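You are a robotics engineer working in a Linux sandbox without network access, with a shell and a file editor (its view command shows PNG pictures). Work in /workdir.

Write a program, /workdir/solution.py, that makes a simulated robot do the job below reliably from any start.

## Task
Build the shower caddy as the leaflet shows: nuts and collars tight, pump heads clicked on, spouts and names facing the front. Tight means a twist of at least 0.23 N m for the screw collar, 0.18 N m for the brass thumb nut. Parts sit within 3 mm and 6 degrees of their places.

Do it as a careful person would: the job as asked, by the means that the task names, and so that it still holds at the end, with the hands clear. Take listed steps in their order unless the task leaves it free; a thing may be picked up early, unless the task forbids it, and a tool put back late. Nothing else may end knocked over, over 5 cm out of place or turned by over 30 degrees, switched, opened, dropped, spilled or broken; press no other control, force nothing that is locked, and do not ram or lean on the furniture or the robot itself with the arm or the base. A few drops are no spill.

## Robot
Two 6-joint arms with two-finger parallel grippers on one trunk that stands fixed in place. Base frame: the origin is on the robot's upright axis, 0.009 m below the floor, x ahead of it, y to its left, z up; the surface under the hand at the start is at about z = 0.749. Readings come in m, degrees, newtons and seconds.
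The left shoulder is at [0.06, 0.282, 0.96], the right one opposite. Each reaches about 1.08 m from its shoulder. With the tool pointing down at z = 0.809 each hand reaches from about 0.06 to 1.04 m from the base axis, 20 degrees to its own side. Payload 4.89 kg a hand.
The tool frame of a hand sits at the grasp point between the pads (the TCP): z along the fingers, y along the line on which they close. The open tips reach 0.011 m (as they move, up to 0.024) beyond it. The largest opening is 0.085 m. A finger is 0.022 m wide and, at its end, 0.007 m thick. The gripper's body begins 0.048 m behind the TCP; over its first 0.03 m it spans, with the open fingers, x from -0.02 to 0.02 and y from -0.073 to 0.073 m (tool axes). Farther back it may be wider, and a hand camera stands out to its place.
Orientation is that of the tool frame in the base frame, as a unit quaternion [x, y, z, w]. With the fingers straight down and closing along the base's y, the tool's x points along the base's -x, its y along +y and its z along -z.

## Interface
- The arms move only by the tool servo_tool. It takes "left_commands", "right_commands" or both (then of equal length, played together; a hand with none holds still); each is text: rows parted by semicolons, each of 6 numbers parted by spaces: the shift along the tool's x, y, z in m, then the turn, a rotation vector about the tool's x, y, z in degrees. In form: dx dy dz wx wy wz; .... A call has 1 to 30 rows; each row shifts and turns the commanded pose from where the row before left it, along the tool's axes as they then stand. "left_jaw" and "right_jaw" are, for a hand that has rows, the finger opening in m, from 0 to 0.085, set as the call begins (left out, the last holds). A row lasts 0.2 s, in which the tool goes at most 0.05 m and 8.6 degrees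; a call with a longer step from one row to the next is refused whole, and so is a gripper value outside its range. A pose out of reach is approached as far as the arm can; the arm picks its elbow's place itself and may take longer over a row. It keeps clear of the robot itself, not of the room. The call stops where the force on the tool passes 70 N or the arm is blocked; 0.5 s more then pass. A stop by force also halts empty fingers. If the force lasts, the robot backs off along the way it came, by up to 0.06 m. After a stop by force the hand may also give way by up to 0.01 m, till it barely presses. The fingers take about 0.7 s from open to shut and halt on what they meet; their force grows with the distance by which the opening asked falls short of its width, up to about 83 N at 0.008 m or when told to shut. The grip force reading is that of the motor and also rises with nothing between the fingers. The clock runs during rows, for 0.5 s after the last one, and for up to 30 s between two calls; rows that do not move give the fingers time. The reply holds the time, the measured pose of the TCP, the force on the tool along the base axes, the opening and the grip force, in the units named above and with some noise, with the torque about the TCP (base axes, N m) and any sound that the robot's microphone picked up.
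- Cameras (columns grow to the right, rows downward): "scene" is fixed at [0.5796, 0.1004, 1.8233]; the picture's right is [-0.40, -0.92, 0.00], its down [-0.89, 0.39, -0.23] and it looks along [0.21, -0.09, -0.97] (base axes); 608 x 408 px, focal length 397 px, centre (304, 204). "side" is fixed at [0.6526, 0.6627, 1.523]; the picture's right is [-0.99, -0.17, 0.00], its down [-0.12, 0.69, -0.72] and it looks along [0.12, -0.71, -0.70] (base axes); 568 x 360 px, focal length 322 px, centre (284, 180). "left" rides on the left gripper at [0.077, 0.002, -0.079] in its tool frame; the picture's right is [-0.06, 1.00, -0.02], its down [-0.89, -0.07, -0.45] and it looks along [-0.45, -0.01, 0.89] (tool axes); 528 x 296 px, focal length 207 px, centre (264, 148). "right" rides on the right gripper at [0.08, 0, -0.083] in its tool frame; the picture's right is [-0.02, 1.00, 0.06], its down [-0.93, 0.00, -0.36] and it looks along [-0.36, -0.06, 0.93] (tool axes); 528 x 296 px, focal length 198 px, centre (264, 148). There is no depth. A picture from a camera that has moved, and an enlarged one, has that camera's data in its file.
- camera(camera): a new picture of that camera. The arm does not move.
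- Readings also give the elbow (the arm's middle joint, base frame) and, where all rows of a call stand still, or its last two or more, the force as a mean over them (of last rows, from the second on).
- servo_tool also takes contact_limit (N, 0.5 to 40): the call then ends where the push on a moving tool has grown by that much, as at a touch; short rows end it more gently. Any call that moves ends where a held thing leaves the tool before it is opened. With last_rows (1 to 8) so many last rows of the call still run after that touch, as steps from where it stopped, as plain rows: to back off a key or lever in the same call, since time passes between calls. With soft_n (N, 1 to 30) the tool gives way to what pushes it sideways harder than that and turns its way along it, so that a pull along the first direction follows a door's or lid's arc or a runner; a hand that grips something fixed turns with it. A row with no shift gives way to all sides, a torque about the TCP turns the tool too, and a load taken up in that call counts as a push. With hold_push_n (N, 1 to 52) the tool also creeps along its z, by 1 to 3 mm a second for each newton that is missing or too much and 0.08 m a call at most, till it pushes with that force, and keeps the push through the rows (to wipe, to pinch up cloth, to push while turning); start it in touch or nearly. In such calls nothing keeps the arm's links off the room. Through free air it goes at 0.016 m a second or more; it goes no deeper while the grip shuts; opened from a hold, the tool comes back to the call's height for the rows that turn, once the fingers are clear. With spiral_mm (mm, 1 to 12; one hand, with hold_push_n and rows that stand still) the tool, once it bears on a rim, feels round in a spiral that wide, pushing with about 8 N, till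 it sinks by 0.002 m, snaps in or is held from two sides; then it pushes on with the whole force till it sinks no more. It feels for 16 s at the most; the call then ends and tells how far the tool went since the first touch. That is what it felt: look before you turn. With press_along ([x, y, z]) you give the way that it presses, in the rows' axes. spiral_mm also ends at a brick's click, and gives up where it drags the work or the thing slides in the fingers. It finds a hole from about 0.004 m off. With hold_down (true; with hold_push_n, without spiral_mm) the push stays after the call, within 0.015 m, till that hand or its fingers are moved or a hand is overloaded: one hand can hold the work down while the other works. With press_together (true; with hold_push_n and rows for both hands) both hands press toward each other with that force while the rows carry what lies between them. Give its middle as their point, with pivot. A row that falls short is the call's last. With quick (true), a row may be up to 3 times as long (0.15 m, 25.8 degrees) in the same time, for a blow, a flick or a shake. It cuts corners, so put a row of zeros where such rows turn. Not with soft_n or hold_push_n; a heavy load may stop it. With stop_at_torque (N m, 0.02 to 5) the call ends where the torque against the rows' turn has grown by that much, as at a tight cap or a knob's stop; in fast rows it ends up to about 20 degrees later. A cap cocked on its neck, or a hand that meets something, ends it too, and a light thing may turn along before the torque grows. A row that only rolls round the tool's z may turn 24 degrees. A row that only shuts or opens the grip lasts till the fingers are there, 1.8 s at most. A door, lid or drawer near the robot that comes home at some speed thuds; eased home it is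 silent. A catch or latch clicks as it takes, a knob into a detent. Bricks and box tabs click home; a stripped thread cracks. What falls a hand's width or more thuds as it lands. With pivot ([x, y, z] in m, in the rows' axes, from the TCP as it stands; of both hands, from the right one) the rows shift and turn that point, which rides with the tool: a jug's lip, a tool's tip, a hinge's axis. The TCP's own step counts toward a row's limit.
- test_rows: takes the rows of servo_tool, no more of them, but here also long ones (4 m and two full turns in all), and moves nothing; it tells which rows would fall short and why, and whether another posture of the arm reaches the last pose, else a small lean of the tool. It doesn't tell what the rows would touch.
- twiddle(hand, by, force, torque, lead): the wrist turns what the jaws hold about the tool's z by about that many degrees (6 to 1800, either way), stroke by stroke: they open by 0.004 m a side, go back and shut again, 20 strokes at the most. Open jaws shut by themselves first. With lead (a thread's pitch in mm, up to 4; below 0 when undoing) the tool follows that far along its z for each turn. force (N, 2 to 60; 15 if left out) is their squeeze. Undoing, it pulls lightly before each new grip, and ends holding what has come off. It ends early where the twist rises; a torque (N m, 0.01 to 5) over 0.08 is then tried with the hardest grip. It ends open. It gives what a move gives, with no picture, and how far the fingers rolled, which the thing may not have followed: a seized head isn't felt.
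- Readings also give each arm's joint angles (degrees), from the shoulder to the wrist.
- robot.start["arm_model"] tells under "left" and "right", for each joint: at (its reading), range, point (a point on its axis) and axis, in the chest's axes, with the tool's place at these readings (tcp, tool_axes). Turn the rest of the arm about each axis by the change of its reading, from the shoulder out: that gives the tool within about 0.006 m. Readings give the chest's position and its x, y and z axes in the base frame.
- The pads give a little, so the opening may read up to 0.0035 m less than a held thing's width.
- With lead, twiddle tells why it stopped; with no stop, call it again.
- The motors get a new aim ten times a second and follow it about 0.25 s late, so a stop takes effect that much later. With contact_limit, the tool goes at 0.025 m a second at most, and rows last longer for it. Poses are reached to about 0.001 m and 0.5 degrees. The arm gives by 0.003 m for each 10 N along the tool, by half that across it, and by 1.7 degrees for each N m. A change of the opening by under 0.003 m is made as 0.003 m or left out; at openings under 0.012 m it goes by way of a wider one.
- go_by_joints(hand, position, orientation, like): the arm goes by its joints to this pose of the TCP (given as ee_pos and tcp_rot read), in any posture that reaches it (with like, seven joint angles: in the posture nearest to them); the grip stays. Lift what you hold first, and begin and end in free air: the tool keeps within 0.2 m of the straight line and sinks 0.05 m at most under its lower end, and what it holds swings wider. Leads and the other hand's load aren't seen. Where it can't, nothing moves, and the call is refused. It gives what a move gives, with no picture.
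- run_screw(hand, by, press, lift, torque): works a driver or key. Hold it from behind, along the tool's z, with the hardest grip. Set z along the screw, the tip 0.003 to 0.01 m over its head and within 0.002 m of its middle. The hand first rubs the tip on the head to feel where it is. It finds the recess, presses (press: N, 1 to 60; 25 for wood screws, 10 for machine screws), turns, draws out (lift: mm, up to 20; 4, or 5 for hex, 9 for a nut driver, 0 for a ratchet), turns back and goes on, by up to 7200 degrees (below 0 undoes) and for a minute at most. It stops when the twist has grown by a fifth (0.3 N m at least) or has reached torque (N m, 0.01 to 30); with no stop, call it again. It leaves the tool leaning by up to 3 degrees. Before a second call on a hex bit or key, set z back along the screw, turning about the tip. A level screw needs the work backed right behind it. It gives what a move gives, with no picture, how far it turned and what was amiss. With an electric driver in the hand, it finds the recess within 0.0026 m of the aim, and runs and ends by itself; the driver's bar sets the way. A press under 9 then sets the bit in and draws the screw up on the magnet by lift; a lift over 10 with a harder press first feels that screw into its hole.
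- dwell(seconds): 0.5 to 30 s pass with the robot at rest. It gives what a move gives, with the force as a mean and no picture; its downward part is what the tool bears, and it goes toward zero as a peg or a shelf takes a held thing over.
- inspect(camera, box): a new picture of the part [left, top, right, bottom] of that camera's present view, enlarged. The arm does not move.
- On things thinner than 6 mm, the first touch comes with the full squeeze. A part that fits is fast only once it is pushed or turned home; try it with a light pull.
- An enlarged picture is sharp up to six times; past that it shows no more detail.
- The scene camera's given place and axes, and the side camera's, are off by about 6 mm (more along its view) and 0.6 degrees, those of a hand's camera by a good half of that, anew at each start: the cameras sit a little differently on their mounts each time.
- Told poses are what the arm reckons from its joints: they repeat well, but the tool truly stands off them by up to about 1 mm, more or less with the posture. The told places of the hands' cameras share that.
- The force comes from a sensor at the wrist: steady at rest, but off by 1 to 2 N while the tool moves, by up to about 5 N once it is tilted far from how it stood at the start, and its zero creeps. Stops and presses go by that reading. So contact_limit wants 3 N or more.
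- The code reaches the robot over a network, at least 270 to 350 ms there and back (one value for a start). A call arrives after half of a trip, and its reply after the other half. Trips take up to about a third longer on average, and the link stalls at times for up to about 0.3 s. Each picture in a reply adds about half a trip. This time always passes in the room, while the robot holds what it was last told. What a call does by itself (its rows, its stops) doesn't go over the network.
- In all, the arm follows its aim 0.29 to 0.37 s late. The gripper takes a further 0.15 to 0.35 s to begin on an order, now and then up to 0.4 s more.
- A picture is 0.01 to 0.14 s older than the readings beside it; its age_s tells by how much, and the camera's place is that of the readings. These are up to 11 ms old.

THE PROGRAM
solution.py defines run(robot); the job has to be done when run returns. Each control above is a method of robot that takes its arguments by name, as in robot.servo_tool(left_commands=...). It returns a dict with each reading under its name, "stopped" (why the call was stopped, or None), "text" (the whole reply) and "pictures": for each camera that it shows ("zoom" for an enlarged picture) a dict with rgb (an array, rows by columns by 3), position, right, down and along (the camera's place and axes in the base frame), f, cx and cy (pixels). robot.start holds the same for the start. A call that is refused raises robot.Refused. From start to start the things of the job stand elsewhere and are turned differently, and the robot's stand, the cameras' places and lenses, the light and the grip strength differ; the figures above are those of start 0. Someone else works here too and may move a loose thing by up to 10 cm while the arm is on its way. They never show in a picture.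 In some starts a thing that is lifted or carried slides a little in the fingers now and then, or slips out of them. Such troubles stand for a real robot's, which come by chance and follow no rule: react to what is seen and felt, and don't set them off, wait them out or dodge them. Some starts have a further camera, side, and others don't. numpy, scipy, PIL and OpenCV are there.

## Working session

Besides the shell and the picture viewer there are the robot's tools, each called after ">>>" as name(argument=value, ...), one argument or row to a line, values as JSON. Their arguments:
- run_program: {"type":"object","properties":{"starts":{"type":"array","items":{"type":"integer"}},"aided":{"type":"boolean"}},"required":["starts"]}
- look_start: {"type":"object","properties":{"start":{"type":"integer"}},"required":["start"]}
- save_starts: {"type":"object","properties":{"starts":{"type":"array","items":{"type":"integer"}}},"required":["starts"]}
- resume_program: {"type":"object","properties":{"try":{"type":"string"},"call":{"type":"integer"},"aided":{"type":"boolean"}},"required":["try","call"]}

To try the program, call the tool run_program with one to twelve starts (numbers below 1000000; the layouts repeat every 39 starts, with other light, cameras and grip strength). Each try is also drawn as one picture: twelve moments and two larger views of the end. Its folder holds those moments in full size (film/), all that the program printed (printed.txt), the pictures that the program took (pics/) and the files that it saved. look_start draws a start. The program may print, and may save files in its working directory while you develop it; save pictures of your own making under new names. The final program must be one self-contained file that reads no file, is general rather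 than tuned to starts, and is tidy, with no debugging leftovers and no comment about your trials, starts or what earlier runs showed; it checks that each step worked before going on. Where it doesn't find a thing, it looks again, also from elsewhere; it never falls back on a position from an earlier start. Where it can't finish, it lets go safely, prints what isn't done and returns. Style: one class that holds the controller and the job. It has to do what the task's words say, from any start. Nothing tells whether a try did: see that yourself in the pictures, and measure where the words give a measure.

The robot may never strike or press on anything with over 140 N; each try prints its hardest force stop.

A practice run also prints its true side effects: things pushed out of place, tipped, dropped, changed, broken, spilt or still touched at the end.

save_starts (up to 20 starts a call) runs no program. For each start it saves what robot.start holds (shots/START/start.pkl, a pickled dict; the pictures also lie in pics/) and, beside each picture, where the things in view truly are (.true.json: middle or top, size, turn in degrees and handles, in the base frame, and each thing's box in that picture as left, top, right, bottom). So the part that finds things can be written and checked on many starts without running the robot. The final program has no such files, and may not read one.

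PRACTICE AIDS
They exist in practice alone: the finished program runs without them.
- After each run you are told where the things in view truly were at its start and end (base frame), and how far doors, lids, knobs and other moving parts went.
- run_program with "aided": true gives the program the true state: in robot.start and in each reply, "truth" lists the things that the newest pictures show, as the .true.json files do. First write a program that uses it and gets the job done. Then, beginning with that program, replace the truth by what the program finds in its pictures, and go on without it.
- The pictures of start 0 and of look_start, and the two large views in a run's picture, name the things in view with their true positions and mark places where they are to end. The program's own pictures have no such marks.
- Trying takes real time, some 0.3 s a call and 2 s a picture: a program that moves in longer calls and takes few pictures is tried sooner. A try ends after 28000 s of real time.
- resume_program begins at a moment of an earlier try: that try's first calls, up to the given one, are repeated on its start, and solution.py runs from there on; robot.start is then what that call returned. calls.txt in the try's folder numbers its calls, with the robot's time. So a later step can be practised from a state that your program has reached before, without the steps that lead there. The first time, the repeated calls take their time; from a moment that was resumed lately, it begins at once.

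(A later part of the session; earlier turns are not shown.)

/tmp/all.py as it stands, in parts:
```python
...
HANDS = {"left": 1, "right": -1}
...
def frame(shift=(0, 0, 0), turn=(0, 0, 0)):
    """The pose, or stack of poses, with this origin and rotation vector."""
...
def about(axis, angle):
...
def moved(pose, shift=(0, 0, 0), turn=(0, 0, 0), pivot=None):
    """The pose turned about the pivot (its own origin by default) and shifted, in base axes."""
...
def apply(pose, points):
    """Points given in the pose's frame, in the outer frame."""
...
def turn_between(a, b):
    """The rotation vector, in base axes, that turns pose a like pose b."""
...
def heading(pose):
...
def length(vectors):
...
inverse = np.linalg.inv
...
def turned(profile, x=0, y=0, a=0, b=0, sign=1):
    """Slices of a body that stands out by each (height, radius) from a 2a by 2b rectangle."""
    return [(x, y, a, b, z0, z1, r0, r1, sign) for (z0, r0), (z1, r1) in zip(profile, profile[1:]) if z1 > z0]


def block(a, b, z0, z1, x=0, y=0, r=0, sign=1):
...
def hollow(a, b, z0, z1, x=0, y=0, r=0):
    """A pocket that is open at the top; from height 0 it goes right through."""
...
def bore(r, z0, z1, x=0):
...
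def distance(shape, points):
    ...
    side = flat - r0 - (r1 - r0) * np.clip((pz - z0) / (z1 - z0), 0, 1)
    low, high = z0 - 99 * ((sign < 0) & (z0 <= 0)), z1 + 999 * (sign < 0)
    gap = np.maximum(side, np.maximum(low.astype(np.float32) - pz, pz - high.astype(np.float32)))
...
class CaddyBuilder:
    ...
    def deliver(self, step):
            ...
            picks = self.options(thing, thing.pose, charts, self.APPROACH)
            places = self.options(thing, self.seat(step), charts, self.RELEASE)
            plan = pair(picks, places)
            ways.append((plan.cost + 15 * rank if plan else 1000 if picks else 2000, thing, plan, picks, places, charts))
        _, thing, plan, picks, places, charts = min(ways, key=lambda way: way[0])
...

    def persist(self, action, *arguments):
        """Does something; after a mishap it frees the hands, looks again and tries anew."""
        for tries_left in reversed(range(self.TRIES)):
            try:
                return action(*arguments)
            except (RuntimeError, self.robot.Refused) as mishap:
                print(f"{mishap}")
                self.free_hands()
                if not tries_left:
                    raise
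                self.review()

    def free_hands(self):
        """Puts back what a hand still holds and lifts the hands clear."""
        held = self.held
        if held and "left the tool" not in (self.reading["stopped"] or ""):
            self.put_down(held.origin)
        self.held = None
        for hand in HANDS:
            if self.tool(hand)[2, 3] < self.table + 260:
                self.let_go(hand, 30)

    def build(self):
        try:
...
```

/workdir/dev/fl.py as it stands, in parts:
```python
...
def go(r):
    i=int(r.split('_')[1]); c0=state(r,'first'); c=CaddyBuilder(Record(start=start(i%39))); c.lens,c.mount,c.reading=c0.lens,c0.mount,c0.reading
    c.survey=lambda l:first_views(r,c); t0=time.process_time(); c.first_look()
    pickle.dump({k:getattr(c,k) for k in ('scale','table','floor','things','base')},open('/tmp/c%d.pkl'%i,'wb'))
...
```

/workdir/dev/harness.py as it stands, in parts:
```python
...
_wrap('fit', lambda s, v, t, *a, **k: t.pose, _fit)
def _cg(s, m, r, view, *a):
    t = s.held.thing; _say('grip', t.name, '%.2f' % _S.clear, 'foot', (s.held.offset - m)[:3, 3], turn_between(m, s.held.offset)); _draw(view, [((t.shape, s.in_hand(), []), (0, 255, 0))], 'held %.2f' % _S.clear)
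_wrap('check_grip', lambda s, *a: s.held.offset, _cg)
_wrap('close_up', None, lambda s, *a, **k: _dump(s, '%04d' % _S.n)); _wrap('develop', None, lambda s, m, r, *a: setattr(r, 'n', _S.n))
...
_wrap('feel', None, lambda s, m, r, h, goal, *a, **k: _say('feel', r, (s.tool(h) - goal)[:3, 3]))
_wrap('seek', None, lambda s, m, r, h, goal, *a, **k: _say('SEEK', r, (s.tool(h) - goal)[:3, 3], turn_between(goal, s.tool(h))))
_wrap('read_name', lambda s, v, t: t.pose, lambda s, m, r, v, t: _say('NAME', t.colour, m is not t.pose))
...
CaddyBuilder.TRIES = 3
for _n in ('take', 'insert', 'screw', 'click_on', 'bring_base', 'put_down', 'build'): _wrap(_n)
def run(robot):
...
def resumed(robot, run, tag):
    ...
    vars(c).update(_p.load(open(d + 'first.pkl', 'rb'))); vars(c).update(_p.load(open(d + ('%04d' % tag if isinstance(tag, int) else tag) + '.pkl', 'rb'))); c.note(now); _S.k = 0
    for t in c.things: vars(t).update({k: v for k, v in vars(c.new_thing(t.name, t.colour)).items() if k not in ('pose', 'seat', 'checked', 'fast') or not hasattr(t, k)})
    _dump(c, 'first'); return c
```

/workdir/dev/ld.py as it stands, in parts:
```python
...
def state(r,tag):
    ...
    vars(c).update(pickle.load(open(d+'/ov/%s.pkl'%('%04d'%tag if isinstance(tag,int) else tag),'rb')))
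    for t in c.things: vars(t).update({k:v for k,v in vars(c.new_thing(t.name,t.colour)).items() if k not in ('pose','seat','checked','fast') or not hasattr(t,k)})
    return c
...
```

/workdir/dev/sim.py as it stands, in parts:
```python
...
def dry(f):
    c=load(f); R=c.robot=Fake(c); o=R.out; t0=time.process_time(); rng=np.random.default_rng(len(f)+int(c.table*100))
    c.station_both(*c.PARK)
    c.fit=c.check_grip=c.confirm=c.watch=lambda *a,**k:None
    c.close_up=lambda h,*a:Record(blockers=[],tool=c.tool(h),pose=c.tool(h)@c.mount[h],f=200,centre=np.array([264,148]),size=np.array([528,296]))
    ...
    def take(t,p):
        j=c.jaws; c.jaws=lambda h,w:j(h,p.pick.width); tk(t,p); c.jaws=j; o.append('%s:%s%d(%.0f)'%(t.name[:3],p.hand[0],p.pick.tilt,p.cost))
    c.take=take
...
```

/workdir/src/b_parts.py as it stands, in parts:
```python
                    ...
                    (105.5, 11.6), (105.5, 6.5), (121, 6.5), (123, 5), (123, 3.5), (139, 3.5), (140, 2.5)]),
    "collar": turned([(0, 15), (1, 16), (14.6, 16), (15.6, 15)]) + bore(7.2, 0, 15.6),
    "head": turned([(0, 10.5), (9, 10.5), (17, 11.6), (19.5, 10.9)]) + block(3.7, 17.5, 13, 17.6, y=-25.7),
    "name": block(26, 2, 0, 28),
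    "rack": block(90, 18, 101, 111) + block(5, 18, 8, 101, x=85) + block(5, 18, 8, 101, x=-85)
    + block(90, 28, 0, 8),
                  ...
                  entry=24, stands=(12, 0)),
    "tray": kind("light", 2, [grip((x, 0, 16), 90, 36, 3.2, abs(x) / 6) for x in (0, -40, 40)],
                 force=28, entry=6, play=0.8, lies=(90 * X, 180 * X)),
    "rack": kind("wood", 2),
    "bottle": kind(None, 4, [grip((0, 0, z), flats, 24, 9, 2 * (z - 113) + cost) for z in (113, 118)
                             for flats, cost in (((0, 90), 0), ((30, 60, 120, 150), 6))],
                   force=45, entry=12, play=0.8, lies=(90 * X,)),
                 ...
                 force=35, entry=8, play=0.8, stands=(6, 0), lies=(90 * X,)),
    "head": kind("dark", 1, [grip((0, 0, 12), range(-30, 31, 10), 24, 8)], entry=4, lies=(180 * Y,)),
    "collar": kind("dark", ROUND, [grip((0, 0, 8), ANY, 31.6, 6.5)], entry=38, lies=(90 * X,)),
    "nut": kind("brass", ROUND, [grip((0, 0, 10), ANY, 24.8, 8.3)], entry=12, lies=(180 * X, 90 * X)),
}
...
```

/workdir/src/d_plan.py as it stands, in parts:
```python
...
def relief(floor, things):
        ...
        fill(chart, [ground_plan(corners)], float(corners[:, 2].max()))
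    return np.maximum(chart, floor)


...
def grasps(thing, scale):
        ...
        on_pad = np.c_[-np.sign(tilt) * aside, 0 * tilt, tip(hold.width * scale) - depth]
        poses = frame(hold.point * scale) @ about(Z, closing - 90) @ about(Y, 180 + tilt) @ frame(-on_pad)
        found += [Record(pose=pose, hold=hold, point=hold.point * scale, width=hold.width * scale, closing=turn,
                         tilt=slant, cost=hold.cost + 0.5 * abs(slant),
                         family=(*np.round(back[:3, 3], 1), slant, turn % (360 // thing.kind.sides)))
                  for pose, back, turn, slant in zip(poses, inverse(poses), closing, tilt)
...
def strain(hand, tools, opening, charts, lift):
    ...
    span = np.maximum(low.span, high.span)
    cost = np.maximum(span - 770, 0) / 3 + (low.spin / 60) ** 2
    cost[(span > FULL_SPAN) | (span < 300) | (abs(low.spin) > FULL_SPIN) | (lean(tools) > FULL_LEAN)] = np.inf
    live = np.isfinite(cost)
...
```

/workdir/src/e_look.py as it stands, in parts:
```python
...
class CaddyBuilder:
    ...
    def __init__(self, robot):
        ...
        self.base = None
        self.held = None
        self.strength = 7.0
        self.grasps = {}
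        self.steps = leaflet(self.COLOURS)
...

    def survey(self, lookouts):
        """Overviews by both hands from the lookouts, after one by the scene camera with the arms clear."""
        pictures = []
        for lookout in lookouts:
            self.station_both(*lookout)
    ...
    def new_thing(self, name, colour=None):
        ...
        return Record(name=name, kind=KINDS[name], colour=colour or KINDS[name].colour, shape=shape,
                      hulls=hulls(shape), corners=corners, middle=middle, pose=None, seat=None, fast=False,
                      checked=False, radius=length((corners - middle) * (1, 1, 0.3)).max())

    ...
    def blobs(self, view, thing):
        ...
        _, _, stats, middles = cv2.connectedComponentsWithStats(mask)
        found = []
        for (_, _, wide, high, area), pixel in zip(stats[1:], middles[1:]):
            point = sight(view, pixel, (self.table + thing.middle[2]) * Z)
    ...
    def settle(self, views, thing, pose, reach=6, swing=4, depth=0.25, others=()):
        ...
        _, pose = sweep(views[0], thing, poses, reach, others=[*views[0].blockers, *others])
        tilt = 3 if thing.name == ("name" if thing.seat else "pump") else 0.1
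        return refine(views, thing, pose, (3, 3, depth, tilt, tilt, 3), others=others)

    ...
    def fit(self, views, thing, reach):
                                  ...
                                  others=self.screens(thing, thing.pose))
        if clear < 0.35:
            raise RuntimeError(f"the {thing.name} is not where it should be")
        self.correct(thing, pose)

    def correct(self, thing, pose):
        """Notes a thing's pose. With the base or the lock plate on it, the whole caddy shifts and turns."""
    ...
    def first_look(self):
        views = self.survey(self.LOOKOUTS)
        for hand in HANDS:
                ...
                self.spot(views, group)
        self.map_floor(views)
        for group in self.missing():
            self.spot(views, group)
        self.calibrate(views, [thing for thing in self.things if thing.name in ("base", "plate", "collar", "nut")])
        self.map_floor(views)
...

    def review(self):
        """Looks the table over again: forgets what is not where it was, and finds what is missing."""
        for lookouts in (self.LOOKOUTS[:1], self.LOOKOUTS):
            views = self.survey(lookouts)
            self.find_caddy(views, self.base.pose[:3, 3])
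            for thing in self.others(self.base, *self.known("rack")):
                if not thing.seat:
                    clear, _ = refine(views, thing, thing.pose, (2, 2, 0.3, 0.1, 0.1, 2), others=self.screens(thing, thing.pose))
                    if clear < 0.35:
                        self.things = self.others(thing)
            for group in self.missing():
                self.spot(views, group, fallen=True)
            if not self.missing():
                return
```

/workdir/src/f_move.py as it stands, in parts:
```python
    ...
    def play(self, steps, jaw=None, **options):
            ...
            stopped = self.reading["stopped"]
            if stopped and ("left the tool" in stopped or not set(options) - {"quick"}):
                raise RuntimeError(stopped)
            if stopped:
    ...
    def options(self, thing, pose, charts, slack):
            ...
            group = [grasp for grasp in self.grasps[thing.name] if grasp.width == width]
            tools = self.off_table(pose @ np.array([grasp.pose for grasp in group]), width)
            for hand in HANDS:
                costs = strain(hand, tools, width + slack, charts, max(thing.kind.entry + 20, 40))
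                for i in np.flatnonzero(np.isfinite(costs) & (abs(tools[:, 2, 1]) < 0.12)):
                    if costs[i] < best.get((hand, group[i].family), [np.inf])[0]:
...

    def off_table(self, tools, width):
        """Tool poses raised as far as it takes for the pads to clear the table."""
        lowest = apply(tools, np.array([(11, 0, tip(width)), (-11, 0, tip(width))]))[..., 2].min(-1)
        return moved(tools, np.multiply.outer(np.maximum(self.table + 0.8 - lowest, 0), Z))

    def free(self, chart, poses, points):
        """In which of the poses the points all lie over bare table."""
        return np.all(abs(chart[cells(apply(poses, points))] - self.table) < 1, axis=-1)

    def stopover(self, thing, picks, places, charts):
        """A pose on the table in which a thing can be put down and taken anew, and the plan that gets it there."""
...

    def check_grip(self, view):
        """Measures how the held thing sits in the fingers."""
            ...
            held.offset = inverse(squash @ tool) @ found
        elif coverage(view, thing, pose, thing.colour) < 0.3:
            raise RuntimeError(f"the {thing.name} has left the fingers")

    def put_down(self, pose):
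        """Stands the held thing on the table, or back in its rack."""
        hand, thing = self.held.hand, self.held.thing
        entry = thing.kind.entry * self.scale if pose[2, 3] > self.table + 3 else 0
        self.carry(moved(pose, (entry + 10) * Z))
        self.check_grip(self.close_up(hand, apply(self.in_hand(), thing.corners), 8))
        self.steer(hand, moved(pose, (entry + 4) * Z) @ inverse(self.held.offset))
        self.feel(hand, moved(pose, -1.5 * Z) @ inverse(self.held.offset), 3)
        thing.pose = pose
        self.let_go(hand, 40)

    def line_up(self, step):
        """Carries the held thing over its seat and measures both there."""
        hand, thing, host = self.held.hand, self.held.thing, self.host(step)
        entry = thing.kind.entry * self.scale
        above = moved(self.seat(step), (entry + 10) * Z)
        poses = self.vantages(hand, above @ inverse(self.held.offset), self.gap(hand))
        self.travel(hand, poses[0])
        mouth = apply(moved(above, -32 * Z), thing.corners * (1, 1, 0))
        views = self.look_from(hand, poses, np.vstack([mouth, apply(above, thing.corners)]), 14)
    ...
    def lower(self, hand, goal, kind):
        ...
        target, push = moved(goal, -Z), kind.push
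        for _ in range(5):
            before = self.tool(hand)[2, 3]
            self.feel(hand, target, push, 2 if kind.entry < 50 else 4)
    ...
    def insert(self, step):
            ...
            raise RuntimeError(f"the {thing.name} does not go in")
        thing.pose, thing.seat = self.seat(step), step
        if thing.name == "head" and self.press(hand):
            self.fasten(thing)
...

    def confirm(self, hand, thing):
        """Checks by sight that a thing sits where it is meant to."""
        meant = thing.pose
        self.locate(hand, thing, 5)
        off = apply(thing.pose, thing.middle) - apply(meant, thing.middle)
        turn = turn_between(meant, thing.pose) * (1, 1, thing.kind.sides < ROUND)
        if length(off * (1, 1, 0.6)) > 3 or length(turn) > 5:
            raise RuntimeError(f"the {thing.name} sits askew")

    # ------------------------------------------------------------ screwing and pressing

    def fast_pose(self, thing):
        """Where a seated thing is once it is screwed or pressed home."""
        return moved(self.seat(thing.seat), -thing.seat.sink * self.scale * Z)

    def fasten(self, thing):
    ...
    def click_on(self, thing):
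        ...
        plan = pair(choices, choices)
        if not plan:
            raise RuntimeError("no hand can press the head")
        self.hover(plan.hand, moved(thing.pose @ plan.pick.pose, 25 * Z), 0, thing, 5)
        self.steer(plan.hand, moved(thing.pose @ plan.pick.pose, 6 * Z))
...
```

```bash
cd /workdir/dev && cp -r ../src /workdir/dev/src_019 && cat > p6.py <<'E'
from ed import *
# shapes
sub('z1 + 999 * (sign < 0)','z1 + 999 * (sign == -1)')
sub('''"""Slices of a body that stands out by each (height, radius) from a 2a by 2b rectangle."""''','''"""Slices of a body that stands out by each (height, radius) from a 2a by 2b rectangle.

    The sign is 1 for a solid, -1 for a hole from above and -2 for a hole from below.
    """''')
sub('''(15.6, 15)]) + bore(7.2, 0, 15.6),''','''(15.6, 15)]) + bore(7.2, 12, 15.6)
    + turned([(0, 13), (12, 13)], sign=-2),''')
sub('''    "rack": block(''','''    "groove": block(70, 18, -6, 8) + hollow(70, 2.8, 0.01, 8),
    "rack": block(''')
sub('''    "rack": kind("wood", 2),
''','''    "rack": kind("wood", 2),
    "groove": kind("wood", 2),
''')
method('grip','''
def grip(point, closing, width, room, cost=0, lifts=True, flip=0):
    """A pinch at a point, along each closing direction, that may reach `room` past it; with flip 180 from below."""
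    return Record(point=np.array(point, float), closing=np.atleast_1d(closing), width=width, room=room,
                  cost=cost, lifts=lifts, flip=flip)
''')
sub('''[grip((0, 0, 12), range(-30, 31, 10), 24, 8)], entry=4, lies=(180 * Y,)),''','''[grip((0, 0, 12), range(-30, 31, 10), 24, 8)]
                 + [grip((0, -15.8, 15.5), 90, 54.8, 3.5 + 4 * (not flip), 20, flip=flip) for flip in (0, 180)],
                 entry=4, lies=(180 * Y, 21 * X, 90 * Y, -90 * Y)),''')
sub('''[grip((0, 0, 8), ANY, 31.6, 6.5)], entry=38, lies=(90 * X,)),''','''[grip((0, 0, 8), ANY, 31.6, 6.5, flip=flip) for flip in (0, 180)],
                   entry=38, lies=(180 * X, 90 * X)),''')
sub('''[grip((0, 0, 10), ANY, 24.8, 8.3)], entry=12, lies=(180 * X, 90 * X)),''','''[grip((0, 0, 10), ANY, 24.8, 8.3), grip((0, 0, 10), ANY, 24.8, 4, flip=180)],
                entry=12, lies=(180 * X, 90 * X, 46 * X)),''')
sub('''for x in (0, -40, 40)],
                 force=28''','''for x in (0, -40, 40)]
                 + [grip((0, 0, 12), 90, 36, 8, 15)],
                 force=28''')
sub(', play=0.8, lies=(90 * X, 180 * X)),',', play=0.8),')
sub('about(Y, 180 + tilt) @ frame(-on_pad)','about(Y, 180 + hold.flip + tilt) @ frame(-on_pad)')
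sub('family=(*np.round(back[:3, 3], 1), slant,','family=(*np.round(back[:3, 3], 1), slant + hold.flip,')
sub('''    return np.maximum(chart, floor)
''','''    for tray in (thing for thing in things if thing.name == "tray"):
        inside = apply(tray.pose, hulls(abs(tray.shape))[1])
        fill(chart, [ground_plan(inside)], float(inside[:, 2].min()))
    return np.maximum(chart, floor)
''')
# finding
sub('''fast=False,
                      checked=False,''','''fast=False,
                      checked=False, astray=False,''')
sub('''        tilt = 3 if thing.name == ("name" if thing.seat else "pump") else 0.1
''','''        tilt = 3 if thing.astray or thing.name == "pump" and not thing.seat else 0.1
''')
method('spot','''
    def lift(self, view, views, thing, pose):
        """Slides a pose along a view's line of sight to the height at which all views show the thing best."""
        ray = view.pose[:3, 3] - apply(pose, thing.middle)
        sightings = [(each, seen_edges(each, thing.shape, pose, each.blockers)) for each in views]
        return max(moved(pose, np.outer(np.arange(0, 125 * self.scale, 1.5), ray / ray[2])),
                   key=lambda guess: sum(support(each, found, guess) for each, found in sightings))

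    def sightings(self, view, views, things):
        """Rated poses for those patches in a view that look most like one of the things."""
        guesses = [(*self.match(view, thing, rest, pixel, reach), thing) for thing in things
                   for pixel, reach in self.blobs(view, thing) for rest in self.resting(thing)]
        for score, pose, thing in sorted(guesses, key=lambda guess: -guess[0])[:7 * len(things)]:
            _, pose = self.settle([view], thing, pose)
            sigmas = (3, 3, 0.3, 0.1, 0.1, 3)
            if thing.astray:
                sigmas = (3, 3, 3, 6, 6, 4)
                _, pose = refine(views, thing, self.lift(view, views, thing, pose), sigmas)
            clear, pose = refine(views, thing, pose, sigmas, others=self.screens(thing, pose))
            if max(coverage(each, thing, pose, thing.colour) for each in views) > 0.3:
                yield Record(rating=clear + 0.3 * score, clear=clear, name=thing.name, pose=pose)

    def spot(self, views, wanted):
        """Looks for the wanted things, all of one colour, and adds those that it finds to the known ones."""
        fits = []
        for view in views:
            fits += self.sightings(view, views, list({thing.name: thing for thing in wanted}.values()))
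            for fit in sorted(fits, key=lambda fit: -fit.rating):
                thing = next((thing for thing in wanted if thing.name == fit.name), None)
                least = 0.35 if view is views[-1] else 0.7 if thing and thing.astray else 0.52
                if thing and fit.clear > least and not self.taken(thing, fit.pose):
                    thing.pose, thing.clear = fit.pose, fit.clear
                    self.things.append(thing)
                    wanted = [other for other in wanted if other is not thing]
            if not wanted:
                return
''')
method('resting','''
    def resting(self, thing):
        """The ways in which a thing may rest on the table, with its middle over the origin."""
        poses = [frame((self.table + level * self.scale) * Z) for level in thing.kind.stands[:1 + thing.astray]]
        for turn in thing.kind.lies if thing.astray else ():
            lowest = apply(frame(turn=turn), thing.corners)[:, 2].min()
            poses.append(frame((self.table - lowest) * Z, turn))
        return [moved(pose, -apply(pose, thing.middle) * (1, 1, 0)) for pose in poses]
''')
sub('''        found = []
        for (_, _, wide''','''        found = [(project(view, self.lost), 100)] if thing.astray and self.lost is not None else []
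        for (_, _, wide''')
sub('''        self.held = None
        self.strength''','''        self.held = None
        self.lost = None
        self.strength''')
method('review','''
    def review(self):
        """Looks the table over again: forgets what is not where it was, and finds what is missing."""
        views = self.survey()
        self.find_caddy(views, self.base.pose[:3, 3])
        for thing in self.others(self.base):
            if not thing.seat:
                clear, _ = refine(views, thing, thing.pose, (2, 2, 0.3, 0.1, 0.1, 2),
                                  others=self.screens(thing, thing.pose))
                if clear < 0.4 or thing.astray:
                    self.things = self.others(thing)
        for group in self.missing():
            for thing in group:
                thing.astray = thing.name != "rack"
            self.spot(views, group)
        for thing in [thing for thing in self.things if thing.astray]:
            self.examine(thing)

    def examine(self, thing):
        """Looks from near how a thing lies that has gone astray."""
        self.lost = apply(thing.pose, thing.middle)
        hand = "left" if self.lost[1] > 0 else "right"
        home = reachable(hand, frame(self.lost + (60 + thing.radius) * Z) @ about(Y, -10) @ DOWN)
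        poses = self.vantages(hand, moved(home, max(20 - self.clearance(hand, 85, 12)(home), 0) * Z), 85)
        self.travel(hand, poses[0], 85)
        views = self.look_from(hand, poses, apply(thing.pose, thing.corners), 25)
        rough, self.things = thing.pose, self.others(thing)
        clear, pose = self.settle(views, thing, rough, depth=3, others=self.screens(thing, rough))
        fits = [Record(clear=clear + 0.02, pose=pose), *self.sightings(views[0], views, [thing])]
        best = max((fit for fit in fits if length(apply(fit.pose, thing.middle) - self.lost) < 20),
                   key=lambda fit: fit.clear, default=fits[0])
        if best.clear > 0.35:
            thing.pose = best.pose
            self.things.append(thing)
''')
sub('''    def survey(self, lookouts):''','''    def survey(self):''')
sub('for lookout in lookouts:','for lookout in self.LOOKOUTS:')
sub('self.survey(self.LOOKOUTS)','self.survey()')
sub('''        if clear < 0.35:
            raise RuntimeError(f"the {thing.name} is not where it should be")''','''        if clear < 0.35:
            if not thing.seat and thing is not self.base:
                self.lose(thing, thing.pose)
            raise RuntimeError(f"the {thing.name} is not where it should be")''')
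sub('''    def correct(self''','''    def lose(self, thing, pose):
        """Forgets a thing, but for where it last was."""
        self.things, self.lost = self.others(thing), apply(pose, thing.middle)
        self.lost[2] = min(self.lost[2], self.table + 30)

    def correct(self''')
# moving
sub('''            if stopped and ("left the tool" in stopped or not set(options) - {"quick"}):
                raise''','''            if self.held and "left the tool" in (stopped or ""):
                self.dropped()
            if stopped and not set(options) - {"quick"}:
                raise''')
sub('''    def check_grip(self''','''    def dropped(self):
        thing = self.held.thing
        self.lose(thing, self.in_hand())
        self.held = None
        raise RuntimeError(f"the {thing.name} has slipped out of the fingers")

    def check_grip(self''')
sub('''        elif coverage(view, thing, pose, thing.colour) < 0.3:
            raise RuntimeError(f"the {thing.name} has left the fingers")''','''        elif self.gap(held.hand) < held.width - 3.5:
            self.dropped()''')
sub('''        self.things, self.lost = self.others(thing), apply(pose, thing.middle)
''','''        thing.pose, self.lost = pose, apply(pose, thing.middle)
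        if thing is self.base:
            thing.pose = frame((*pose[:2, 3], self.table), heading(pose) * Z)
        else:
            self.things = self.others(thing)
''')
sub('(abs(tools[:, 2, 1]) < 0.12)','(abs(tools[:, 2, 1]) < 0.4)')
sub('''    cost = np.maximum(span - 770, 0) / 3 + (low.spin / 60) ** 2
''','''    cost = np.maximum(span - 770, 0) / 3 + (low.spin / 60) ** 2 + 60 * abs(tools[:, 2, 1])
''')
method('off_table','''
    def off_table(self, tools, width):
        """Tool poses raised as far as it takes for the pads to clear the table."""
        corners = np.array([(x, side * (width / 2 + 14), tip(width)) for x in (11, -11) for side in (1, -1)])
        lowest = apply(tools, corners)[..., 2].min(-1)
        return moved(tools, np.multiply.outer(np.clip(self.table + 0.8 - lowest, 0, 6), Z))
''')
method('stopover','''
    def clearing(self, thing, near):
        """The nearest point at which the table has room for a thing."""
        spots = np.mgrid[620:900:20, -560:561:20, :1].reshape(3, -1).T
        bare = abs(relief(self.floor, self.others(thing)) - self.table) < 1
        lack = np.maximum(thing.radius + 35 - CELL * ndimage.distance_transform_edt(bare)[cells(spots)], 0)
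        return spots[np.argmin(length(spots[:, :2] - near) + 100 * lack)]

    def stopover(self, thing, picks, places, charts):
        """A pose in which a thing can be put down to be taken anew, and the plan that gets it there."""
        poses = [thing.pose @ about(Z, 180)] if self.racked(thing, thing.pose) else []
        for rest in (rest for rest in self.resting(thing) if apply(rest, thing.corners)[:, 2].min() < self.table + 1):
            turns = np.arange(0, 360 / (thing.kind.sides if abs(rest[2, 2]) > 0.99 else 1), 30)
            for y in (0, thing.pose[1, 3]) if not 0.2 < abs(rest[2, 2]) < 0.99 else ():
                poses += list(frame(self.clearing(thing, (700, y))) @ about(Z, turns) @ rest)
        stops = [(pose, self.options(thing, pose, charts, self.APPROACH)) for pose in poses]
        for _ in range(3):
            legs = [(pose, pair(picks, there), pair(there, places)) for pose, there in stops]
            ways = [(first.cost + second.cost - 40 * self.racked(thing, pose) - 50 * pose[2, 2], pose, first)
                    for pose, first, second in legs if first and second]
            if ways:
                return min(ways, key=lambda way: way[0])[1:]
            places = {key: way for _, there in stops if pair(there, places) for key, way in there.items()}
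        raise RuntimeError(f"no hand can bring the {thing.name} to its seat")
''')
method('put_down','''
    def put_down(self, pose):
        """Stands the held thing on the table, or back in its rack."""
        hand, thing = self.held.hand, self.held.thing
        entry = thing.kind.entry * self.scale if pose[2, 3] > self.table + 3 and pose[2, 2] > 0.9 else 0
        self.carry(moved(pose, (entry + 10) * Z))
        view = self.close_up(hand, apply(self.in_hand(), thing.corners), 15)
        self.check_grip(view)
        if self.racked(thing, pose):
            _, pose = refine([view], self.new_thing("groove"), pose, (0.01, 1.5, 0.01, 0.01, 0.01, 1), pose[:3, :3],
                             others=[(thing.shape, self.in_hand())])
            if not self.seek(pose):
                return self.put_down(frame(self.clearing(thing, pose[:2, 3]) + self.table * Z, heading(pose) * Z))
        else:
            self.steer(hand, moved(pose, (entry + 4) * Z) @ inverse(self.held.offset))
            self.feel(hand, moved(pose, -Z) @ inverse(self.held.offset), 3)
        thing.pose, thing.astray = pose, pose[2, 2] < 0.99
        self.let_go(hand, 40)
''')
method('confirm','''
    def confirm(self, hand, thing):
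        """Checks by sight that a thing sits where it is meant to; if not, it counts as loose again."""
        meant, step = thing.pose, thing.seat
        try:
            self.locate(hand, thing, 5)
            off = apply(thing.pose, thing.middle) - apply(meant, thing.middle)
            turn = turn_between(meant, thing.pose) * (1, 1, thing.kind.sides < ROUND)
            if length(off * (1, 1, 0.6)) > 3 or length(turn) > 4.5:
                raise RuntimeError(f"the {thing.name} sits askew")
        except RuntimeError:
            thing.seat, thing.astray = (step, False) if thing.fast else (None, True)
            self.lost = apply(meant, thing.middle)
            raise
''')
sub('''        thing.pose, thing.seat = self.seat(step), step
''','''        thing.pose, thing.seat, thing.astray = self.seat(step), step, False
''')
# job
sub('''            places = self.options(thing, self.seat(step), charts, self.RELEASE)
            plan = pair(picks, places)
            ways.append((plan.cost + 15 * rank if plan else 1000 if picks else 2000, thing, plan, picks, places, charts))''',
'''            places = {key: way for key, way in self.options(thing, self.seat(step), charts, self.RELEASE).items()
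                      if thing.name != "head" or way[1].hold is thing.kind.grips[0]}
            plan = pair(picks, places)
            cost = (plan.cost + 15 * rank if plan else 1000) - 1000 * thing.astray if picks else 2000
            ways.append((cost, thing, plan, picks, places, charts))''')
sub('''        if not plan:
            raise RuntimeError(f"no hand can bring the {thing.name} to its seat")
''','')
sub('''        for _ in range(5):
            thing = next''','''        for _ in range(7):
            thing = next''')
method('persist','''
    def persist(self, action, *arguments):
        """Does something; after a mishap it frees the hands, looks again and tries anew. Returns whether it is done."""
        for attempt in range(self.TRIES):
            try:
                if attempt:
                    self.free_hands()
                if attempt and self.base:
                    self.review()
                action(*arguments)
                return True
            except (RuntimeError, self.robot.Refused) as mishap:
                print(f"Mishap: {mishap}")
        return False
''')
method('free_hands','''
    def free_hands(self):
        """Puts back what a hand still holds and lifts the hands clear."""
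        if self.held and self.held.origin is not None:
            origin, self.held.origin = self.held.origin, None
            self.put_down(origin)
        self.held = None
        for hand in HANDS:
            if self.tool(hand)[2, 3] < self.table + 260:
                self.let_go(hand, 30)
''')
method('build','''
    def withdraw(self):
        self.free_hands()
        self.station_both(*self.PARK)

    def build(self):
        if self.persist(self.first_look) and self.persist(self.bring_base):
            all(self.persist(self.install, step) for step in self.steps)
        self.persist(self.withdraw)
        left = [" ".join(filter(None, (step.colour, step.name))) for step in self.steps if not step.done]
        print("Not done: " + ", ".join(left) if left else "The caddy is built.")
''')
sub('''        self.map_floor(views)
        return views
''','''        self.map_floor(views)
        if self.missing():
            self.review()
''')
E
python3 p6.py; sed -i 's/c.survey=lambda l:/c.review=lambda:0; c.survey=lambda:/' fl.py; python3 - <<'E'
s=open('/workdir/dev/harness.py').read()
a=s.index("_wrap('seek'"); b=s.index('\n',a)
s=s[:a]+"_wrap('seek', None, lambda s, m, r, seat: s.held and _say('SEEK', r, (s.in_hand() - seat)[:3, 3], turn_between(seat, s.in_hand())))\n_wrap('examine', lambda s, t: t.pose, lambda s, m, r, t: _say('EXAM', t.name, '%.2f' % t.clear, _P(m), '->', _P(t.pose), any(t is o for o in s.things)))\n_wrap('stopover', None, lambda s, m, r, *a: r and _say('STOP', _P(r[0])))"+s[b:]
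s=s.replace("def _cg(s, m, r, view, *a):\n","def _cg(s, m, r, view, *a):\n    if not s.held: return\n").replace("'checked', 'fast')","'checked', 'fast', 'astray')")
open('/workdir/dev/harness.py','w').write(s)
s=open('/workdir/dev/ld.py').read().replace("'checked','fast')","'checked','fast','astray')"); open('/workdir/dev/ld.py','w').write(s)
s=open('/workdir/dev/sim.py').read().replace("    c.station_both(*c.PARK)\n","    c.station_both(*c.PARK); import ld; ld.refine=lambda v,t,p,*a,**k:(1,p)\n").replace("tk(t,p); c.jaws=j;","tk(t,p); c.jaws=j; c.strength=7;"); open('/workdir/dev/sim.py','w').write(s)
E
python3 fl.py 018_1 018_4 018_5 018_7 016_2 019_11 019_12 019_13 019_14; python3 sim.py /tmp/c7.pkl /tmp/c1[1-4].pkl
```

```text
7 t594 cpu7 (903,39,-109) bas:l-15(10) (868,0,-95) tra:r-5(7) bot:l-15(8) bot:l-20(10) bot:l-25(14) pla:r-30(21) nut:l-10(5) ~l-10/170 nut:r-5(3) ~r0/300 pum:r-30(18) pum:r-25(13) pum:r-15(9) col:l-15(12) ~l-15/140 col:l-20(14) ~r-30/140 col:l-25(17) ~r-10/150 hea:l-15(8) hea:l-20(10) hea:r-25(13) nam:r0(30) nam:r-15(8) nam:r-20(19) nam:r0(30) nam:r-30(24)multiprocessing.pool.RemoteTraceback: 
"""
Traceback (most recent call last):
  File "/workdir/dev/fl.py", line 6, in go
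    c.review=lambda:0; c.survey=lambda:first_views(r,c); t0=time.process_time(); c.first_look()
                                                                                 ~~~~~~~~~~~~^^
  File "/tmp/all.py", line 1090, in first_look
    self.gauge(views)
    ~~~~~~~~~~^^^^^^^
  File "/tmp/all.py", line 1031, in gauge
    score, pose = self.match(view, base, self.resting(base, False)[0], pixel, reach)
                                         ~~~~~~~~~~~~^^^^^^^^^^^^^
TypeError: CaddyBuilder.resting() takes 2 positional arguments but 3 were given
"""

The above exception was the direct cause of the following exception:

Traceback (most recent call last):
  File "/workdir/dev/fl.py", line 11, in <module>
    for o in mp.Pool(2).imap(go,sys.argv[1:]): print(o,flush=True)
             ~~~~~~~~~~~~~~~^^^^^^^^^^^^^^^^^
TypeError: CaddyBuilder.resting() takes 2 positional arguments but 3 were given
multiprocessing.pool.RemoteTraceback: 
"""
Traceback (most recent call last):
  File "/workdir/dev/sim.py", line 25, in dry
    c=load(f); R=c.robot=Fake(c); o=R.out; t0=time.process_time(); rng=np.random.default_rng(len(f)+int(c.table*100))
  File "/workdir/dev/sim.py", line 20, in load
    c=CaddyBuilder(Record(start=start(0))); d=pickle.load(open(f,'rb'))
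                                                          ~~~~^^^^^^^^
FileNotFoundError: [Errno 2] No such file or directory: '/tmp/c1[1-4].pkl'
"""

The above exception was the direct cause of the following exception:

Traceback (most recent call last):
  File "/workdir/dev/sim.py", line 48, in <module>
    for r in mp.Pool(2).imap(dry,sys.argv[1:]): print(r,flush=True)
             ~~~~~~~~~~~~~~~^^^^^^^^^^^^^^^^^^
FileNotFoundError: [Errno 2] No such file or directory: '/tmp/c1[1-4].pkl'
```

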